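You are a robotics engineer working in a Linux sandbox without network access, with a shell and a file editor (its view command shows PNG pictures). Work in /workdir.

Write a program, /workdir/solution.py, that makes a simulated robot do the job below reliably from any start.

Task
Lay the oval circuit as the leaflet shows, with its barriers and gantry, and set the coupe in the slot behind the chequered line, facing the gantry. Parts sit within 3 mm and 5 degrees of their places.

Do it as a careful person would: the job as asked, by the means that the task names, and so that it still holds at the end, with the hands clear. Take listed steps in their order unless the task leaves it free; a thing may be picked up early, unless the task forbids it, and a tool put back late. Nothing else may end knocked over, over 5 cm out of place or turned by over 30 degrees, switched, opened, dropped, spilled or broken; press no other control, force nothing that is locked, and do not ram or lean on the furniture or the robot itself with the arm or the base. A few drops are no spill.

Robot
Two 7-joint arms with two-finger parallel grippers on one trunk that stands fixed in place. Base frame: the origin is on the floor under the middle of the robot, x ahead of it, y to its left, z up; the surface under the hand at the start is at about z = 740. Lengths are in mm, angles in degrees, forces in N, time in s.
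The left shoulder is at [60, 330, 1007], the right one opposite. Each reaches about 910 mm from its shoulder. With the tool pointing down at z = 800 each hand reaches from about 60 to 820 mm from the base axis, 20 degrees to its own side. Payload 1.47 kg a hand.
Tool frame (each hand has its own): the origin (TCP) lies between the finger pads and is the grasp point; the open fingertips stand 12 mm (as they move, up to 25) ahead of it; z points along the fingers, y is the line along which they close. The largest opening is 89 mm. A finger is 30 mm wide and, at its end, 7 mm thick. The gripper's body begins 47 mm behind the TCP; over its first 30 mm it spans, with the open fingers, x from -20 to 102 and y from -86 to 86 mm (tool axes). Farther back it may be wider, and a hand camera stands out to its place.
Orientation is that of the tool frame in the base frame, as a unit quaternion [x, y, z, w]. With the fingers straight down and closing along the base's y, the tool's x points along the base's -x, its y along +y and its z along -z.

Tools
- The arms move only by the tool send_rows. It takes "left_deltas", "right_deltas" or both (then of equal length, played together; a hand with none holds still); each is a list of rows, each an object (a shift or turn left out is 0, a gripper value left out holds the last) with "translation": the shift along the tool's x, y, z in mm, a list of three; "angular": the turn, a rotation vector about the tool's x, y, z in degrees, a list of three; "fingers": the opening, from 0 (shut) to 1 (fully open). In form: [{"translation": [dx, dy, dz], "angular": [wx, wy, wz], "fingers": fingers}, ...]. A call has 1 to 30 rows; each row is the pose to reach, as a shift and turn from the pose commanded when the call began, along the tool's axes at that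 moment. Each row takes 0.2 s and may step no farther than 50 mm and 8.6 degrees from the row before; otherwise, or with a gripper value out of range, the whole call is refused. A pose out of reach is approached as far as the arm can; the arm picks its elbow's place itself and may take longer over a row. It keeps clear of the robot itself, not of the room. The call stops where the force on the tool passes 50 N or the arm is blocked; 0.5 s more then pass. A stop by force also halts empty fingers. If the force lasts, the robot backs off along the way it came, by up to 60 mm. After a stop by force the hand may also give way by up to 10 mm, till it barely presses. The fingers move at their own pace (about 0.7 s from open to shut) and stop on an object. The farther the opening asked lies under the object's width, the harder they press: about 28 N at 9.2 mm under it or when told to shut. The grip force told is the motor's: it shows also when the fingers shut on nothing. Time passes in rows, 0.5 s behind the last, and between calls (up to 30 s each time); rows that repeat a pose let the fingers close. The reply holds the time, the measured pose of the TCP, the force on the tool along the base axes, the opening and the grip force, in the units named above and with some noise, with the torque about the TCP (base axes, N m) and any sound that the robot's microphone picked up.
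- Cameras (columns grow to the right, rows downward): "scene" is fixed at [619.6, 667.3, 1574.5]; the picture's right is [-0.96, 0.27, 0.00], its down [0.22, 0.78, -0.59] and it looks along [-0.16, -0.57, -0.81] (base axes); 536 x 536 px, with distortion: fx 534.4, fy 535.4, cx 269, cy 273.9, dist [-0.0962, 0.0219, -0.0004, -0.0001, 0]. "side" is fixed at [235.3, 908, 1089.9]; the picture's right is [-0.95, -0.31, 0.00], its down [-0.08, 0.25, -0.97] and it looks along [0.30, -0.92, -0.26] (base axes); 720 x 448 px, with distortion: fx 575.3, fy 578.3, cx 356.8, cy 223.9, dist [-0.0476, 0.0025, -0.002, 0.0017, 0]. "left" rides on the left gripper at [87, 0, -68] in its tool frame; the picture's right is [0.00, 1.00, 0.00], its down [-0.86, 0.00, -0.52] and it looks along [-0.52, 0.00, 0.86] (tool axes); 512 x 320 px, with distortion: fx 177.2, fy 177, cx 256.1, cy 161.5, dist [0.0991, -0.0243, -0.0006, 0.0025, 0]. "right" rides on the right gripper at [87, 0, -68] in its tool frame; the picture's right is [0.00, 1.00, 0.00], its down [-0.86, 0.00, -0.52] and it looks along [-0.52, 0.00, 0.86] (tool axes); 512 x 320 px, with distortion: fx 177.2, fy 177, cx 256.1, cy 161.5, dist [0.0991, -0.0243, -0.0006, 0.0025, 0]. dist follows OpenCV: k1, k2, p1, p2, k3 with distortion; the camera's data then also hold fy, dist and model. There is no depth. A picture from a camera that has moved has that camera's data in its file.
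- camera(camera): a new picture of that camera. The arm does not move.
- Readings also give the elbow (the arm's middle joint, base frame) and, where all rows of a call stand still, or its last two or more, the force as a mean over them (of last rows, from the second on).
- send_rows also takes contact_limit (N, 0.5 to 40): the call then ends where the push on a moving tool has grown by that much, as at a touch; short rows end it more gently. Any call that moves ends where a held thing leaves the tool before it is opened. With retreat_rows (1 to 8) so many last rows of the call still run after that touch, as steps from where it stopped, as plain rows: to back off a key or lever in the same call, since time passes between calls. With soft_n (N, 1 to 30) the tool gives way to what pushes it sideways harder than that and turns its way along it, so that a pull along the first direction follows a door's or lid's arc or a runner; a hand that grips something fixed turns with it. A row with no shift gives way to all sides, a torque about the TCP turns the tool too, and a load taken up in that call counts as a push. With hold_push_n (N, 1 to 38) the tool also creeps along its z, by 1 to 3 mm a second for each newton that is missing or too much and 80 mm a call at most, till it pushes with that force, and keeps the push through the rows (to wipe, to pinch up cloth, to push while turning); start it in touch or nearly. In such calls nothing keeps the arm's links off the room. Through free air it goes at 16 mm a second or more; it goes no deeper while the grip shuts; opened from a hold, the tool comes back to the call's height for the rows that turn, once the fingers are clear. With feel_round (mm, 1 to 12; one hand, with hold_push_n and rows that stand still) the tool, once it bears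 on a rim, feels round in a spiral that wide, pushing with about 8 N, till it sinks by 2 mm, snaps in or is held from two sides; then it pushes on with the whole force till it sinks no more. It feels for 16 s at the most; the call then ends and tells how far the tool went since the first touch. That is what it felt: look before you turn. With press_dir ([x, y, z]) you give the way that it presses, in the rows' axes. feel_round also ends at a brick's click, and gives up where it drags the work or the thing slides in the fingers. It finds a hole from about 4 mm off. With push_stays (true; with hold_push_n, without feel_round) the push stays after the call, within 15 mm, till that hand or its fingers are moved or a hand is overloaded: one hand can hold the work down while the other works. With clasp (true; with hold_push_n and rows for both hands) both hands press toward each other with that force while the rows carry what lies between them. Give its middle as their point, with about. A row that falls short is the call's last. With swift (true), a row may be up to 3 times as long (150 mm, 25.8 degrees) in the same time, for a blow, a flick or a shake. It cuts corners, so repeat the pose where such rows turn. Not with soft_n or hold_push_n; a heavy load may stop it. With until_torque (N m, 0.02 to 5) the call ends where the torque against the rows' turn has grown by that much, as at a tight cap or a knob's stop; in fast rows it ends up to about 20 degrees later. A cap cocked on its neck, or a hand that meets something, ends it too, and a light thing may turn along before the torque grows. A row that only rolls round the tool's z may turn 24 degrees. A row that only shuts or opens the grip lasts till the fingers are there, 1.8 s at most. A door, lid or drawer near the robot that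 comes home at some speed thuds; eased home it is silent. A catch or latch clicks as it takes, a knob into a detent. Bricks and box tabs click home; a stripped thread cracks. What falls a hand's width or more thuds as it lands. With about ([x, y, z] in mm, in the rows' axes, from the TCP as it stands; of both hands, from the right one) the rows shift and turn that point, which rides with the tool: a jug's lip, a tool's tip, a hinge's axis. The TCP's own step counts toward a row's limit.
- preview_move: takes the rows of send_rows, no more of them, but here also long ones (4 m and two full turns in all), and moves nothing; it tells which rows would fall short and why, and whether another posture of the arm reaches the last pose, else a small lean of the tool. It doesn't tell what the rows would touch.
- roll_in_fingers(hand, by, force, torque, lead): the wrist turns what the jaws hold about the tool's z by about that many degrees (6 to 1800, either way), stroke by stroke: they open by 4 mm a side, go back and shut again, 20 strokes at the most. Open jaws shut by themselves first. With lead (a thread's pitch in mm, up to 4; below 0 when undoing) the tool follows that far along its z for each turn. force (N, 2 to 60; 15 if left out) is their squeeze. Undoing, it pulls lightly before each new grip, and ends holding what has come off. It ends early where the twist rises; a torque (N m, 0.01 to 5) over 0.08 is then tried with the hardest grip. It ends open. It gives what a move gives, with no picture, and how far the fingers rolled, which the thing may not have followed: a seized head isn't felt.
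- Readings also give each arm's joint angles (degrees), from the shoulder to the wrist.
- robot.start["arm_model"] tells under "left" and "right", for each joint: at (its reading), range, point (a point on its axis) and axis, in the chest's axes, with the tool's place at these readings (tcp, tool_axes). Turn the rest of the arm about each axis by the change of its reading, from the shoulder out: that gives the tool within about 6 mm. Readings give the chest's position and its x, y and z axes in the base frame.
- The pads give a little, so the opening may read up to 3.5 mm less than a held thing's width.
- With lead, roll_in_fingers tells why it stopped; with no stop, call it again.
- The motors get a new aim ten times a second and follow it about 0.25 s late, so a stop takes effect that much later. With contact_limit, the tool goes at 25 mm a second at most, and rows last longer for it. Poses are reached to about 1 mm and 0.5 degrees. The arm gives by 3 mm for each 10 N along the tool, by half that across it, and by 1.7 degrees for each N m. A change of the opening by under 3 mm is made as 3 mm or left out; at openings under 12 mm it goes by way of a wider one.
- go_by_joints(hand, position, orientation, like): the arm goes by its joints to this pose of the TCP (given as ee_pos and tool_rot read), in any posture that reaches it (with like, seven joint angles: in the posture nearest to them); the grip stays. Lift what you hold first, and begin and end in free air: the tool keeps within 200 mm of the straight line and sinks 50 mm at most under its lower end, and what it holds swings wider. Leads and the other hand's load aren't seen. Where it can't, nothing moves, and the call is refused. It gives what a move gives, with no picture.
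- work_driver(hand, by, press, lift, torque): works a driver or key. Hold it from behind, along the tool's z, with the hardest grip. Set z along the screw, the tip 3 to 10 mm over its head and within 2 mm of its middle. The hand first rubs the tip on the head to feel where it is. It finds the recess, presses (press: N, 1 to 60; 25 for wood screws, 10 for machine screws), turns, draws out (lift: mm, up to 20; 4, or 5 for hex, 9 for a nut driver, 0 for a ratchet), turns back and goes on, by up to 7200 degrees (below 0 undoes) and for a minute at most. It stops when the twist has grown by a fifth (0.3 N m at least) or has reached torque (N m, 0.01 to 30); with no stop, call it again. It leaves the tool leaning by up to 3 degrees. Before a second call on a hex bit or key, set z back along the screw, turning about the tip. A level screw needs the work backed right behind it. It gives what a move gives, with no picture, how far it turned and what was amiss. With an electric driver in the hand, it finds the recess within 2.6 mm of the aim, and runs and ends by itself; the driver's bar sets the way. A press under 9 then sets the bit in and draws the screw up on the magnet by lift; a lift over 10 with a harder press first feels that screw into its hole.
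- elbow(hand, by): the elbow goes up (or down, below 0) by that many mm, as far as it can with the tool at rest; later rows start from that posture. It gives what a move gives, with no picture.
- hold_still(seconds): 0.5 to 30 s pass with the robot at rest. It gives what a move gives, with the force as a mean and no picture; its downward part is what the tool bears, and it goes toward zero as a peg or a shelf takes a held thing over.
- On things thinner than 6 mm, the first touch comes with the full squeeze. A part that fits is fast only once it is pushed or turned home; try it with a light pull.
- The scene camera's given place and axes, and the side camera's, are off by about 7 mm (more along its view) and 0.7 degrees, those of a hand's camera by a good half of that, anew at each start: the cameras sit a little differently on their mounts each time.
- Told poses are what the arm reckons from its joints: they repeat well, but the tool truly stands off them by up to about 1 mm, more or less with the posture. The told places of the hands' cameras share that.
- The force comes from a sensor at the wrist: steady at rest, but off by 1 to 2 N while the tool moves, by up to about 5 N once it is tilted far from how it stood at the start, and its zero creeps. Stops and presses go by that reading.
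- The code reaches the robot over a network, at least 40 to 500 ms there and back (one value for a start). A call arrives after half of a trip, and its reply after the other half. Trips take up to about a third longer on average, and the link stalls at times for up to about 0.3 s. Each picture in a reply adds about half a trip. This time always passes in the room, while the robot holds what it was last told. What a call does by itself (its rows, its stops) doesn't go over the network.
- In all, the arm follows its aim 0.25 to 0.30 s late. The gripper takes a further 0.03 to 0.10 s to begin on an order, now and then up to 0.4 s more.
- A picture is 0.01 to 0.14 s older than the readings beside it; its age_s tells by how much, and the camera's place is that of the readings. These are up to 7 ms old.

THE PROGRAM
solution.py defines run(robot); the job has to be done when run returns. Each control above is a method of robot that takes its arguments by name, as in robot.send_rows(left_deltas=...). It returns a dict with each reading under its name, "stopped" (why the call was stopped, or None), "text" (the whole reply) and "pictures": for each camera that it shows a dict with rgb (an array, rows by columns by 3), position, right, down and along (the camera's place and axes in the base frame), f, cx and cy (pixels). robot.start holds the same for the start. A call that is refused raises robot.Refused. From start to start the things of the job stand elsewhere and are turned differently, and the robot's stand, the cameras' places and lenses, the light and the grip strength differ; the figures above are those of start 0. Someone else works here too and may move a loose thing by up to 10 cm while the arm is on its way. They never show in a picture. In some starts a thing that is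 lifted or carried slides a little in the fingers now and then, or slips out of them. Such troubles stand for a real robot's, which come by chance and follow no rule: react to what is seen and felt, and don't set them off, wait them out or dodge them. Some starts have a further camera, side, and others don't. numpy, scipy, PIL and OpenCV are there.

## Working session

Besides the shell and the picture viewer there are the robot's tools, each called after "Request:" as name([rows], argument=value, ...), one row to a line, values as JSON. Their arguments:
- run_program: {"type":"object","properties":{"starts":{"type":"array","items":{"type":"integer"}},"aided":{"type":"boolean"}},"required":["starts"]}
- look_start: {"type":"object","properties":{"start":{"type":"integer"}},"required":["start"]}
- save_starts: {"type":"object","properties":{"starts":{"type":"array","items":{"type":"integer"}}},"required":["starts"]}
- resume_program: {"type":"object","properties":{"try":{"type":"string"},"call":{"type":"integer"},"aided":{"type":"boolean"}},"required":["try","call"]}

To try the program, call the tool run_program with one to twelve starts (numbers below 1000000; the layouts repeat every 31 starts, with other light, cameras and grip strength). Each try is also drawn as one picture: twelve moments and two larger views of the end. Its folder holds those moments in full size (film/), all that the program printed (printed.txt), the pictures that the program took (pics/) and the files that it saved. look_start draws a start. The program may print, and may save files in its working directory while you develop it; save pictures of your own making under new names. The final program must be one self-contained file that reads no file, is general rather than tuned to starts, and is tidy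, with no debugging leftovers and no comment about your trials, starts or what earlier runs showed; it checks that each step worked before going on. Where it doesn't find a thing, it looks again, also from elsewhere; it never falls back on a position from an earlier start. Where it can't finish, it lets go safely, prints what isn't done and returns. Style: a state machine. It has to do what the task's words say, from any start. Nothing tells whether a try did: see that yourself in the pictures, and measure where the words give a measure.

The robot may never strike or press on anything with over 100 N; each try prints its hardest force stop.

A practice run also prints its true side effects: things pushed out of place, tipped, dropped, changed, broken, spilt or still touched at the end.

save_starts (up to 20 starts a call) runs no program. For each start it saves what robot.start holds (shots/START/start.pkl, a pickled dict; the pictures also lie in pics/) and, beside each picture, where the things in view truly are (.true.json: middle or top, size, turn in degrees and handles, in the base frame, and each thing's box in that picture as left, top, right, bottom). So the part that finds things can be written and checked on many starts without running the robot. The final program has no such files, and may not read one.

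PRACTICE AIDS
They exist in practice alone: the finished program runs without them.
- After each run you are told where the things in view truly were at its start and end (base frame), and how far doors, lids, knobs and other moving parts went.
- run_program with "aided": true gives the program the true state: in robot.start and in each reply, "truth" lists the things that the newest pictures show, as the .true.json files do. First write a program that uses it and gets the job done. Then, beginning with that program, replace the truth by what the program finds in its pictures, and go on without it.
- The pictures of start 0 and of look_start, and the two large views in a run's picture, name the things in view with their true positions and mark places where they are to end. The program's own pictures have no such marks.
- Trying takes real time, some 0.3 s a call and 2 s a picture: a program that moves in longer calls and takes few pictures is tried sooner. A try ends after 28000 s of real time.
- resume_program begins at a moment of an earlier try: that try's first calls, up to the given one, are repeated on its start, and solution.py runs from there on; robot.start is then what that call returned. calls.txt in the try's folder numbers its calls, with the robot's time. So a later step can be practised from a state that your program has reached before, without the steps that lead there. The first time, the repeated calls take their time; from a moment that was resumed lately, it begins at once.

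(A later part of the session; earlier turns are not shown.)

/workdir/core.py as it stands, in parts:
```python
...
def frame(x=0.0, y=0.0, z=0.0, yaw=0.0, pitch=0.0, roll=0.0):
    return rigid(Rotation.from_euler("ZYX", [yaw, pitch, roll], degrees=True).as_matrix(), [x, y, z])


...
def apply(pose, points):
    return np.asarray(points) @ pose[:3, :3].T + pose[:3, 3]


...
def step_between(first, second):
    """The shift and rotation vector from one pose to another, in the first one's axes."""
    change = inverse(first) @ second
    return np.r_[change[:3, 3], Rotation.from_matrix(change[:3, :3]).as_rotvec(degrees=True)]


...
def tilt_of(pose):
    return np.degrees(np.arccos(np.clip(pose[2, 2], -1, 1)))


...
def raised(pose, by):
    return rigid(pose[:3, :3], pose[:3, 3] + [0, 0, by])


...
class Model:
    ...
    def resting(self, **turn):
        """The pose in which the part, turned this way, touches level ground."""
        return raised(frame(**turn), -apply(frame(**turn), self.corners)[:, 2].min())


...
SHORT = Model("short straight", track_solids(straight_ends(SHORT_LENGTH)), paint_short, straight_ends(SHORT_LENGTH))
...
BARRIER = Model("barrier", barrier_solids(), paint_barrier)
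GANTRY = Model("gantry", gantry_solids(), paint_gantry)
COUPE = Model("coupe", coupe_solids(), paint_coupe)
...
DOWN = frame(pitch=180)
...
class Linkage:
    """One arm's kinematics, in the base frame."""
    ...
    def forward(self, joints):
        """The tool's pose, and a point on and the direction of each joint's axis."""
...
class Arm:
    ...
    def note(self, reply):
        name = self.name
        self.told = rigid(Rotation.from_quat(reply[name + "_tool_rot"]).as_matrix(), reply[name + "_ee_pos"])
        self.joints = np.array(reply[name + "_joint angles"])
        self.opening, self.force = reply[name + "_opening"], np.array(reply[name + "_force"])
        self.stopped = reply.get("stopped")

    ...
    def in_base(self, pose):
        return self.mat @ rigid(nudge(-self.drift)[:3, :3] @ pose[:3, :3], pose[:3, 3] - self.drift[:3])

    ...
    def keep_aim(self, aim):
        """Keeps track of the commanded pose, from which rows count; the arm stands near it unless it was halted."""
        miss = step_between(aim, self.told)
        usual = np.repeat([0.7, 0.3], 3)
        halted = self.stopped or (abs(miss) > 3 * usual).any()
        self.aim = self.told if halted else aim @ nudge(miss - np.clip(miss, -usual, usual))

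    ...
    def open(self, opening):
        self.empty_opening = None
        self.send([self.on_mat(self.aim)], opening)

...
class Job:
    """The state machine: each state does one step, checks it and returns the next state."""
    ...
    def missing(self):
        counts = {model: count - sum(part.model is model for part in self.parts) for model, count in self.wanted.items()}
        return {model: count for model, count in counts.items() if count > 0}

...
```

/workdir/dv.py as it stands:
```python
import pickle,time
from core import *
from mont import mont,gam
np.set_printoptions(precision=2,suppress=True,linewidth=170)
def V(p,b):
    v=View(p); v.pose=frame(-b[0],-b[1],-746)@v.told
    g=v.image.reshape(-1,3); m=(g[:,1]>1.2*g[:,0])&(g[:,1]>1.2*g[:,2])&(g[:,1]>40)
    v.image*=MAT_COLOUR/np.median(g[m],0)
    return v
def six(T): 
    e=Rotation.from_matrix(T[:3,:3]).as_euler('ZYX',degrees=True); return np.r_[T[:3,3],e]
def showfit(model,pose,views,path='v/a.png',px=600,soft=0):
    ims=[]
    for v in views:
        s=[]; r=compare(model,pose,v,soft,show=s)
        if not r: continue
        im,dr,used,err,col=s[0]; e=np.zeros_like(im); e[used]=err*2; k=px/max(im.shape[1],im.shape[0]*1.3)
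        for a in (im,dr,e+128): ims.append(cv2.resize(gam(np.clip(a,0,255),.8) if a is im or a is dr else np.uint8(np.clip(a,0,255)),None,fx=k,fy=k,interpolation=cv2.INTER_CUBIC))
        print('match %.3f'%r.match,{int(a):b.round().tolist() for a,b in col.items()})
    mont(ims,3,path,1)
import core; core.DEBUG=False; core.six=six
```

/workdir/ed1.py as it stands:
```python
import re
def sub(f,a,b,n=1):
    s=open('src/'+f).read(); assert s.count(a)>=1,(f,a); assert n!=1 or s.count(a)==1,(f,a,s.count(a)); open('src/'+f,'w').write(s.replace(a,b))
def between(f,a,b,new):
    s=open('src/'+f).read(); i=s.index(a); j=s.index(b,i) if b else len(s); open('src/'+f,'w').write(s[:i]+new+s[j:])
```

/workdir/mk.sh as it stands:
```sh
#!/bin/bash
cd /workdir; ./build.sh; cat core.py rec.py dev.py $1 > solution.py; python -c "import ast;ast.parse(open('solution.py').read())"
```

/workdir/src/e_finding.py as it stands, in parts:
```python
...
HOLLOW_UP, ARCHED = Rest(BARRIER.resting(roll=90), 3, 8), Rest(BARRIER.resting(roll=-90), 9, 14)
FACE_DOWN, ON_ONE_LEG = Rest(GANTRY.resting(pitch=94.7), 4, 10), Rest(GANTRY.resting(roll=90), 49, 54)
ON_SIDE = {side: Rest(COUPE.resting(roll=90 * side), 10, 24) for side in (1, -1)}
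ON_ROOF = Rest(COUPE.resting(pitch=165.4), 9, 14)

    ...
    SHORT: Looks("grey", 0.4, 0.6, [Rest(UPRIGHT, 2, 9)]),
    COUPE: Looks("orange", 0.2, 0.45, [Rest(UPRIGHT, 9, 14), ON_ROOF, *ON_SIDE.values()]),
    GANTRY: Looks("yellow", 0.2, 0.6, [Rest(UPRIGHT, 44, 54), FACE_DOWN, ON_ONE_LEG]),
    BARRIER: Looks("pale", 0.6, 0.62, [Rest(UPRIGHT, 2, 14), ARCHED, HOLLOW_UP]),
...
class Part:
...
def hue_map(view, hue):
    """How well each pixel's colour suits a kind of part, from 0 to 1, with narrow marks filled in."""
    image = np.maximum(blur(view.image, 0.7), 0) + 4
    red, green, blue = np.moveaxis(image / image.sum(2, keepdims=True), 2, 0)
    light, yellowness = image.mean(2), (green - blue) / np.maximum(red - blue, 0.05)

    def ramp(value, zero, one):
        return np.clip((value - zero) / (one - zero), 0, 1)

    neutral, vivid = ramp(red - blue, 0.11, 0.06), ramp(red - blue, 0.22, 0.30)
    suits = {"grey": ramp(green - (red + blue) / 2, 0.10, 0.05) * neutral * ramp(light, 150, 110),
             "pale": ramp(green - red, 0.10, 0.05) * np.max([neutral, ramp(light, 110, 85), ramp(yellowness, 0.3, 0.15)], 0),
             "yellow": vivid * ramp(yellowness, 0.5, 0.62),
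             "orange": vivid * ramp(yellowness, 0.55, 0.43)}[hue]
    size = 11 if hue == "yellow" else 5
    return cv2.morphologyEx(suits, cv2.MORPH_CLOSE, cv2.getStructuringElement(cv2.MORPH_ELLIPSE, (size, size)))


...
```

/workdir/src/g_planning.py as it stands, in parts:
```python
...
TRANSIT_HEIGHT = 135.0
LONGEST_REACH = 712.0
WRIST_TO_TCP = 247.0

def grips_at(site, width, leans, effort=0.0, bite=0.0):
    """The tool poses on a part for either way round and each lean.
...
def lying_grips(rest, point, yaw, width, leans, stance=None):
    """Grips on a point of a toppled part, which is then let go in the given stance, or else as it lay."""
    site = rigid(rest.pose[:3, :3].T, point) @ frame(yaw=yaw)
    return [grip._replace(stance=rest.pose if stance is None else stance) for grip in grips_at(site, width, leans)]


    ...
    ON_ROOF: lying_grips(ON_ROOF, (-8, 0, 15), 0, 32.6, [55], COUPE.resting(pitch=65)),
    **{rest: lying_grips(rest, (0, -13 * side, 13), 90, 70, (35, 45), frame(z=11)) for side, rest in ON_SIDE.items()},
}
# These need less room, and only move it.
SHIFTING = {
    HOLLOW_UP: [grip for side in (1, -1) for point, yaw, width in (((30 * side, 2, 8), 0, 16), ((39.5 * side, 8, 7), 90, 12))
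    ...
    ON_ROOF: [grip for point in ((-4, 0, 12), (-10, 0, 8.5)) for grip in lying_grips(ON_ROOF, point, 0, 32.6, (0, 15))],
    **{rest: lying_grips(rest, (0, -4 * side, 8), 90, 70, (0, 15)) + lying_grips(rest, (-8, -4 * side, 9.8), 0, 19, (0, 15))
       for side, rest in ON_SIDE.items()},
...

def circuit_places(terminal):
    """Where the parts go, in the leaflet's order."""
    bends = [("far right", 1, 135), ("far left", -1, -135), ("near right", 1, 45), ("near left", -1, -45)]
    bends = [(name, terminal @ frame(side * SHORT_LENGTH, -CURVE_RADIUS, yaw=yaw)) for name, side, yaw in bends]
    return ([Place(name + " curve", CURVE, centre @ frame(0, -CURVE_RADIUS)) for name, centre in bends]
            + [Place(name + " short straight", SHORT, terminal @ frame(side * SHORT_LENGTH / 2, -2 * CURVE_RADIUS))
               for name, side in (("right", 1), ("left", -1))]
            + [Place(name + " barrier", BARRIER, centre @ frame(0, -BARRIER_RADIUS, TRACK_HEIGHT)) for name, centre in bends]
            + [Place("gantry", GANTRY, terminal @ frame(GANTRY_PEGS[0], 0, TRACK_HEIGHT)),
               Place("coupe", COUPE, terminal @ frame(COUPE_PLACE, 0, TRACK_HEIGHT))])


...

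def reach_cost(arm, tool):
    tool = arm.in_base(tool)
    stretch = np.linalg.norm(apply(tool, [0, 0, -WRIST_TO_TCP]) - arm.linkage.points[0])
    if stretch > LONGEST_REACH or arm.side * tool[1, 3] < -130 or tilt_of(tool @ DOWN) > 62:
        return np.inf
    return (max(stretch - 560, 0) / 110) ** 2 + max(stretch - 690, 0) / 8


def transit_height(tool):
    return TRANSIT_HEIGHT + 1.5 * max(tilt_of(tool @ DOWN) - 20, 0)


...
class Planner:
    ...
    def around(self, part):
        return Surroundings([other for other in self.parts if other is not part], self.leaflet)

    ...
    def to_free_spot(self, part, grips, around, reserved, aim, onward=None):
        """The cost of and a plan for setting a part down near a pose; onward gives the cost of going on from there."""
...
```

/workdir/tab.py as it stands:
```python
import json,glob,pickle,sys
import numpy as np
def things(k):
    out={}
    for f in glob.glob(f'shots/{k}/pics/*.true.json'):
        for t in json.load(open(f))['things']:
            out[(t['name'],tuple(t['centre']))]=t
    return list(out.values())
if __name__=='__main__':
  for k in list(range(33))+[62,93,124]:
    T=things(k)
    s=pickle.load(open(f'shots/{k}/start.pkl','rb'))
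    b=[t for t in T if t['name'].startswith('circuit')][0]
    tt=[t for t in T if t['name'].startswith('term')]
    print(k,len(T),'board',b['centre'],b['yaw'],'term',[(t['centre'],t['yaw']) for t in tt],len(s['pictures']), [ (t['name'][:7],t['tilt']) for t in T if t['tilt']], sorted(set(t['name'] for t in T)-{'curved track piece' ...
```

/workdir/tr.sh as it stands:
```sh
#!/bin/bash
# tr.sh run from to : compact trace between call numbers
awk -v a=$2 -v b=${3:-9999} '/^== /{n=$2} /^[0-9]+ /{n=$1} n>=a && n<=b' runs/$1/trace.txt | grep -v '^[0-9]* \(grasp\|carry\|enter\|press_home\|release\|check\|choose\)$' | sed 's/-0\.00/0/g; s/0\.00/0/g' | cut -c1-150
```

View /workdir/v/q1.png

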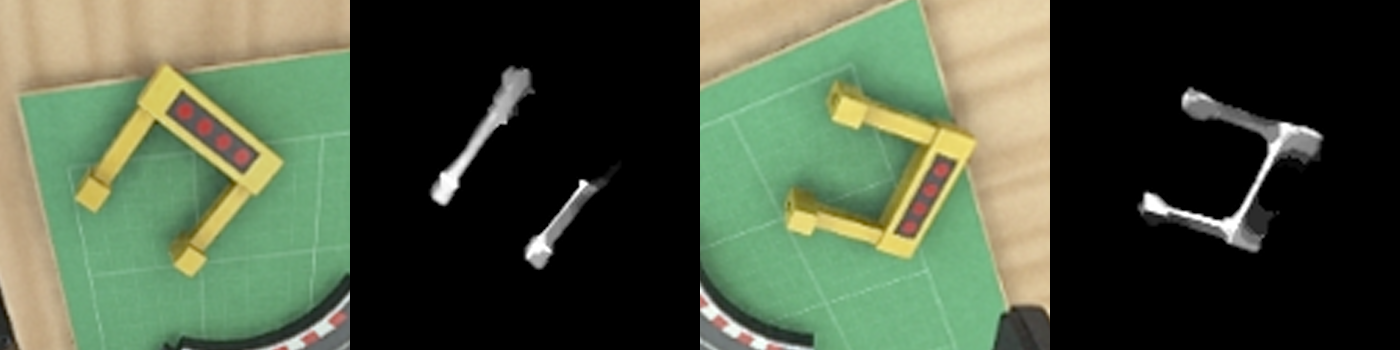

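```bash
cd /workdir && cat > q5.py <<'EOF'
from off import *
s,log=pickle.load(open(f'runs/{sys.argv[1]}/log.pkl','rb'))
L={n:Linkage(s,n) for n in('left','right')}
for i,(n,kw,r) in enumerate(log,1):
    if int(sys.argv[2])<=i<=int(sys.argv[3]) and n!='camera' and isinstance(r,dict):
        a=kw.get('hand') or ('left' if 'left_deltas' in kw else 'right'); j=np.array(r[a+'_joint angles'])
        print(i,n[:2],a[0],np.int32(r[a+'_ee_pos']),'elb',np.int32(r[a+'_elbow']),'wr',np.int32(L[a].forward(j)[1][5]),np.int32(j))
print(L['right'].limits.T)
EOF
python q5.py 017_start7 69 86; python - <<'EOF'
import pickle,glob,numpy as np
# elbow extremes per arm in all 014/017 runs, in mat frame
for d in sorted(glob.glob('/workdir/runs/01[47]*')):
    s,log=pickle.load(open(d+'/log.pkl','rb'))
    b=[t for r in [s]+[r for _,_,r in log if isinstance(r,dict)] for t in r.get('truth') or [] if 'board' in t['name']][0]['centre']
    E=np.array([r['right_elbow'] for n,kw,r in log if isinstance(r,dict) and 'right_elbow' in r])
    print(d[-11:],b[:2],'min y',E[E[:,1].argmin()],'rel',E[:,1].min()-b[1],'min z',E[:,2].min())
EOF
ls runs/017_start7/film
```

```text
69 go r [ 614 -250  935] elb [ 253 -229 1210] wr [ 553  -74 1114] [ 27  36   0  81 -46  93  69]
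71 se r [ 614 -256  799] elb [ 283 -204 1160] wr [562 -83 984] [ 30  49  -7  83 -43  80 136]
73 se r [ 614 -262  795] elb [ 283 -207 1162] wr [561 -91 981] [ 30  48  -7  85 -44  79 136]
74 se r [ 615 -282  781] elb [ 287 -213 1159] wr [ 562 -111  968] [ 29  48  -7  87 -45  76 136]
75 se r [ 615 -282  781] elb [ 286 -213 1161] wr [ 562 -111  968] [ 29  48  -7  87 -45  76 136]
77 se r [ 422 -250  812] elb [  80 -326 1304] wr [ 306 -304 1036] [  4  -6   1 158  93  26  48]
78 se r [ 392 -246  811] elb [  62 -332 1305] wr [ 260 -335 1014] [  0  -9  -2 168 116  40  24]
79 se r [ 392 -246  789] elb [  97 -333 1302] wr [ 267 -339  995] [  0  -3  -3 166 120  43  17]
80 se r [ 392 -246  780] elb [ 111 -332 1300] wr [ 270 -340  987] [  0   0  -3 166 121  44  15]
81 se r [ 392 -246  780] elb [ 111 -332 1300] wr [ 270 -340  987] [  0   0  -3 166 121  44  15]
82 se r [ 373 -264  799] elb [  65 -334 1304] wr [ 246 -355 1004] [ -2  -9  -5 170 112  43  21]
84 se r [ 373 -266  798] elb [  55 -424 1289] wr [ 255 -363 1006] [ 56 -19 -67 168 112  27  12]
86 se r [ 370 -269  793] elb [  58 -416 1291] wr [ 253 -362 1004] [ 55 -18 -66 168 112  28  12]
[[-175. -116. -175.   -3. -175.  -95. -175.]
 [ 175.  118.  175.  181.  175.  178.  175.]]
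/014_start0 [540.0, 25.0] min y [ 216.1 -343.  1260.2] rel -368.0 min z 1175.0
/014_start1 [590.0, -25.0] min y [ 269.  -356.  1216.9] rel -331.0 min z 1144.0
014_start10 [640.0, 125.0] min y [ 272.9 -330.9 1214.2] rel -455.9 min z 1102.9
014_start11 [490.0, 25.0] min y [ 222.2 -354.  1256.1] rel -379.0 min z 1199.1
014_start12 [590.0, 125.0] min y [ 323.8 -330.2 1145. ] rel -455.2 min z 1130.9
014_start13 [590.0, 75.0] min y [ 260.  -340.1 1226.9] rel -415.1 min z 1103.1
/014_start3 [540.0, -75.0] min y [ 249.1 -384.  1230.9] rel -309.0 min z 1184.1
/014_start4 [590.0, 25.0] min y [ 273.  -366.3 1212.1] rel -391.3 min z 1123.9
/014_start5 [490.0, 75.0] min y [  31.9 -351.  1302.9] rel -426.0 min z 1182.0
/014_start6 [490.0, -25.0] min y [   4.3 -351.  1299. ] rel -326.0 min z 1216.9
/014_start8 [590.0, 75.0] min y [ 271.8 -361.9 1213.9] rel -436.9 min z 1100.9
/014_start9 [590.0, 75.0] min y [ 255.1 -341.9 1231. ] rel -416.9 min z 1101.0
/017_start1 [590.0, -25.0] min y [ 266.1 -375.  1216.8] rel -350.0 min z 1209.9
017_start10 [640.0, 125.0] min y [ -97.  -329.  1259.9] rel -454.0 min z 1156.1
/017_start2 [540.0, 75.0] min y [ 173.1 -392.1 1275. ] rel -467.1 min z 1200.9
/017_start3 [540.0, -75.0] min y [ 288.1 -352.1 1196.8] rel -277.1 min z 993.1
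/017_start6 [490.0, -25.0] min y [  47.  -344.9 1303.9] rel -319.9 min z 1168.0
/017_start7 [540.0, 75.0] min y [  55.9 -424.2 1289. ] rel -499.2 min z 1159.8
00_0s.png
01_21s.png
02_42s.png
03_72s.png
04_95s.png
05_116s.png
06_154s.png
07_188s.png
08_235s.png
09_283s.png
10_338s.png
11_402s.png
```

```bash
cd /workdir && ./tr.sh 017_start2 92 112; python q5.py 017_start2 97 108;  python - <<'EOF'
import pickle
s,log=pickle.load(open('/workdir/runs/017_start2/log.pkl','rb'))
for i in (100,101,102): print(i+1,log[i][0],len(log[i][1].get('right_deltas',[])),log[i][2]['text'][:260].replace('\n',' | '))
EOF
```

```text
    TEST side
== 92 approach right coupe at [62.2 -413.6 2.74 50.6 -11.3 8.64] -> [0 -350.0 -45.0] lean 45 open 88
    refresh coupe 0.85 [0.10 -0.26 0 0 0 -0.15]
    refresh barrier 0.94 [-0.22 -0.09 0 0 0 -0.03]
    examine coupe 0.71 4516 [62.2 -413.7 2.95 50.4 -11.3 10.1] [0.03 0.02 0.20 1.40 -0.02 -0.18]
    hold 70.80 0.59 5125 [0 -0.06 -0.42 0.01 0 0] [-0.67 0.07 0 0 0 0.26]
    path 0 0
    SETBACK it could not be carried there
101 divert
    path 36 45.29
103 set_down
    examine coupe 0.11 4298 [-26.4 -377.8 24.0 -50.7 -4.39 102.1] [1.65 1.53 2.87 11.8 -5.09 4.93]
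    LOSE coupe [-25.6 -374.6 22.4 -45.1 -0.03 90.1]
110 look_for_missing
    refresh curve 0.92 [-0.06 0.16 0.01 0 -0.01 0.05]
    refresh barrier 0.92 [0.13 -0.08 0 0 0 -0.06]
    search coupe 1 2 19s [-45.2 -402.2 18.0 -40.6 14.6 180.0]
98 se r [ 587 -337  793] elb [ 209 -333 1265] wr [ 455 -350 1015] [   0   19   -3  128 -103   11  141]
99 se r [ 600 -343  773] elb [ 229 -334 1251] wr [ 472 -355  998] [  -1   24   -2  124 -108   11  145]
100 se r [ 600 -343  774] elb [ 229 -334 1251] wr [ 472 -355  998] [  -1   24   -2  124 -108   11  145]
102 se r [ 491 -324  796] elb [ 149 -358 1290] wr [ 384 -362 1029] [-32   8  27 143  50  26  62]
103 se r [ 496 -318  793] elb [ 154 -371 1286] wr [ 372 -380 1011] [-39  10  30 145  95  30  36]
104 se r [ 496 -318  778] elb [ 166 -382 1279] wr [ 376 -381  998] [-38  14  30 144  97  29  32]
105 se r [ 495 -318  770] elb [ 172 -391 1274] wr [ 379 -382  991] [-41  16  32 143  98  28  30]
106 se r [ 496 -319  770] elb [ 173 -392 1275] wr [ 380 -382  991] [-41  16  32 143  98  28  30]
107 se r [ 480 -334  792] elb [ 143 -373 1288] wr [ 357 -395 1010] [-43   9  31 147  93  32  36]
[[-175. -116. -175.   -3. -175.  -95. -175.]
 [ 175.  118.  175.  181.  175.  178.  175.]]
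101 camera 0 taken
102 send_rows 26 t: 242.3 | left_ee_pos: [380.2, 449.7, 1019.8] | left_tool_rot: [0.217, 0.976, 0.001, 0.0] | left_force: [-0.6, 0.1, -0.1] | left_moment: [-0.01, -0.09, 0.0] | left_opening: 26.5 | left_gripper_force: 0.0 | left_joint angles: [-21.9, -26.7, 1.1, 133.7, 0.5, 72.9, 133.9] | lef
103 send_rows 10 t: 245.1 | left_ee_pos: [380.2, 449.7, 1019.8] | left_tool_rot: [0.217, 0.976, 0.001, 0.0] | left_force: [-0.5, -0.1, -0.2] | left_moment: [0.01, -0.07, 0.0] | left_opening: 26.5 | left_gripper_force: 0.1 | left_joint angles: [-21.9, -26.7, 1.1, 133.7, 0.5, 72.9, 133.9] | lef
```

```bash
cd /workdir && cat > e.py <<'EOF'
from ed1 import *
between('e_finding.py',"    neutral, vivid =","    size = 11",'''    neutral = ramp(red - blue, 0.11, 0.06)
    suits = {"grey": ramp(green - (red + blue) / 2, 0.10, 0.05) * neutral * ramp(light, 150, 110),
             "pale": ramp(green - red, 0.10, 0.05) * np.max([neutral, ramp(light, 110, 85), ramp(yellowness, 0.3, 0.15)], 0),
             "yellow": ramp(green - blue, 0.12, 0.17) * ramp(red - green, -0.01, 0.02) * ramp(yellowness, 0.5, 0.62),
             "orange": ramp(red - blue, 0.22, 0.30) * ramp(yellowness, 0.55, 0.43)}[hue]
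''')
between('e_finding.py',"ON_SIDE = ","ON_ROOF = ","")
sub('e_finding.py',", ON_ROOF, *ON_SIDE.values()]",", ON_ROOF]")
between('g_planning.py',"    **{rest: lying_grips(rest, (0, -13","}\n# These need","")
between('g_planning.py',"    **{rest: lying_grips(rest, (0, -4","}\n\n\ndef circuit","")
sub('g_planning.py',"LONGEST_REACH = 712.0\n","SHORTEST_REACH, LONGEST_REACH = 235.0, 712.0\n")
between('g_planning.py',"def reach_cost","def transit_height",'''def reach_cost(arm, tool):
    """How awkward a tool pose is for an arm that has to stretch or fold up for it; infinite where it must not go."""
    tool, tilt = arm.in_base(tool), tilt_of(tool @ DOWN)
    stretch = np.linalg.norm(apply(tool, [0, 0, -WRIST_TO_TCP]) - arm.linkage.points[0])
    spare = stretch - SHORTEST_REACH - 1.5 * tilt
    if spare < 0 or stretch > LONGEST_REACH or arm.side * tool[1, 3] < -130 or tilt > 62:
        return np.inf
    return (max(stretch - 560, 0) / 110) ** 2 + max(stretch - 690, 0) / 8 + (max(80 - spare, 0) / 50) ** 2


''')
EOF
python e.py && cat > ex7.py <<'EOF'

def _with(grips, stance): return [g._replace(stance=stance) for g in grips]
_foot = [g for x in (39.5, -39.5) for g in lying_grips(HOLLOW_UP, (x, 7.8, 15.5), 90, 12, [45])]
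TESTS = {
    'hollow': _with(_foot, raised(HOLLOW_UP.pose, 0.5)),
    'arched': _with(grips_at(frame(0, .5, 12.5), 3.4, [0]), raised(BARRIER.resting(roll=-61), 0.3)),
}
class DevJob(Job):
    todo = None
    def choose(self):
        if self.todo is None:
            self.rng = np.random.default_rng(int(abs(self.robot.start['left_ee_pos'][0]) * 10))
            self.todo = ['hollow', 'arched']; self.goal = None; self.n = 0; self.forced = []; self.used = []
        if self.missing(): return self.look_for_missing
        if sum(p.model is SHORT and bool(p.place) for p in self.parts) == 2 and (self.todo or self.goal):
            self.n += 1
            if self.goal is None or self.n > 3:
                self.goal = self.todo.pop(0) if self.todo else None; self.n = 0
            note('TEST', self.goal)
            for part in [p for p in self.parts if p.model is BARRIER and not p.toppled and not p.place and self.goal]:
                self.plan = self.planner.to_free_spot(part, TESTS[self.goal], self.planner.around(part), [], part.pose)[1]
                if self.plan: return self.approach
            note('no plan'); self.goal = None
            return self.choose
        return Job.choose(self)
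    def release(self):
        self.goal = None
        return Job.release(self)
    def carry(self):
        arm, part, grip = self.plan[:3]
        chance = {BARRIER: 0.4, GANTRY: 1 if GANTRY not in self.forced else 0.2, COUPE: 0.8 if COUPE not in self.forced else 0}.get(part.model, 0)
        if self.plan.place and self.rng.random() < chance and self.forced.count(part.model) < 3:
            def follow(path, **o):
                del arm.follow
                self.forced.append(part.model)
                i = max(int(len(path) * self.rng.uniform(0.1, 1) ** 0.6), 2)
                if i > 5: arm.follow(path[:i - 5])
                rest = path[max(i - 5, 0):i + 1]; arm.rows = [arm.pose] + rest; aims = [arm.in_base(p) for p in rest]
                rows = [{'translation': s[:3].tolist(), 'angular': s[3:].tolist()} for s in (step_between(arm.aim, a) for a in aims)]
                for r in rows[-2:]: r['fingers'] = min((grip.width + 8) / 89, 1)
                arm.note(self.robot.send_rows(**{arm.name + '_deltas': rows})); arm.keep_aim(aims[-1]); arm.empty_opening = None
                note('FORCED SLIP')
                raise Slipped
            arm.follow = follow
        try: return Job.carry(self)
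        finally: arm.__dict__.pop('follow', None)
EOF
./mk.sh ex7.py; export OMP_NUM_THREADS=1 OPENBLAS_NUM_THREADS=1; (python q4.py '01[47]_start[01]' gantry; python q4.py '01[47]_start[2-9]' gantry) 2>&1 > v/o1.txt & cd /workdir; python p1.py 14,15,16,17,18,19,20,21,22,23,24,25,26,27,28,29,30; wait; cat v/o1.txt
```

```text
14 [540  75] Rsh> Rcu Lsh> Lcu Rcu Lcut Rsh Lsh Lba Lbao Rba Lba12/o Lga Rco8 4.5
15 [590 -75] Rcu Lcu Rcu Lcu Rsh Lsh Rba Lba10 Rba Lba10 Lga20 Rco 2.5
16 [540 -75] Rcu Lsh> Lcu Rsh> Rcu Lcu Rsh Lsh Rba Lba Rba Lbat Lga10 Rco 3.5
17 [640 125] Rsh> Rcu10 Lsh> Lcu Rcu Lcu Rsh Lsh Rba12/o Lba/o Rba20 Lba12/o Lga10 Rco> Lco 3.2
18 [490 -25] Rsh> Rcu Lcu Rcu Lsh> Rcu Rsh Lsht Rba Lba Rba Lba Lga Rco 4.3
19 [590 -25] Rcu Lcu Rcu Rcu Rsh Lsh Rba Lba Rba10 Lba Lga10 Rco 2.8
20 [490  75] Rsh> Rcu Lcu Rcu Rcu> Lcu Rsh Lsh Rba Lba Rba Lba Lga Rco 4.4
21 [590  75] Rcu Lcu Rcu Lcu Rsh Lsht Rba Lba Lba Lba12/o Lga Rco16 2.8
22 [590 -75] Rsh> Rcu Lsh> Lcu Rcu Lcu Rsh Lsh Rba Lba Rba Lbat Lga20 Rco 3.6
23 [640 -75] Rcu Rsh> Lcu Rcu Lcu Rsh Rsht Rba/o Lba10 Rba/o Lba10 Lga> Rga Rco8 2.7
24 [640  75] Rcu Lsh> Lcu Rcu Lcu Rsh Lsht Rba12/o Lba/o Rba/o Lba10to Lga10 Rco> Lco8 12.3
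25 [490 -25] Rsh> Rcu Lcu Rcu Lsh> Lcu Rsh Lsht Rba Lba Rba Lba Lga Rco 4.1
26 [590 125] Lcu Lsh>10 Lcu Rsh> Rcu Lcu Lsh10t Lsh10t Rba Lba Lba Lba12/o Lga Rco> Lco 4.5
27 [590 -25] Rsh> Rcu Lsh> Lcu Rcu Lcu Lsh Rsh Rba Lba Rba Lba20to Lga10 Rco 17.7
28 [590  25] Rcu Lcu Rcu Lsh> Lcu Rsh Lsh Rba Lba Rba Lba Lga10 Rco8 2.8
29 [540 125] Lcu Lcu Rsh> Lcu Rcu> Lcu Lsh Lsh10t Rba Lba Rba Lba Lga Rco> Lcot 5.8
30 [540  75] Lcu Lsh> Lcu Lsh> Rcu Rcu> Lcu Lsh Lsht Rba Lba Rba Lba Lga Rco8 4.7
runs/014_start13 18 gantry NEW [ 90. 304.   0. -31.  -0.  -0.] col 0.81 1s
runs/017_start1 55 gantry NEW [-126.  374.   11. -134.   85. -180.] col 0.65 6s
runs/017_start1 72 gantry NEW [-126.  374.   11. -134.   85. -180.] col 0.65 5s
gantry 12 [0.65 0.65 0.7  0.77 0.81 0.82] 0.82
gantry 17 [0.72 0.77 0.78 0.78 0.81 0.82] 0.83
```

```bash
cd /workdir && sed -i 's/"yellow", 0.2, 0.6/"yellow", 0.35, 0.6/' src/e_finding.py && ./mk.sh ex7.py
```

```text
(no output)
```

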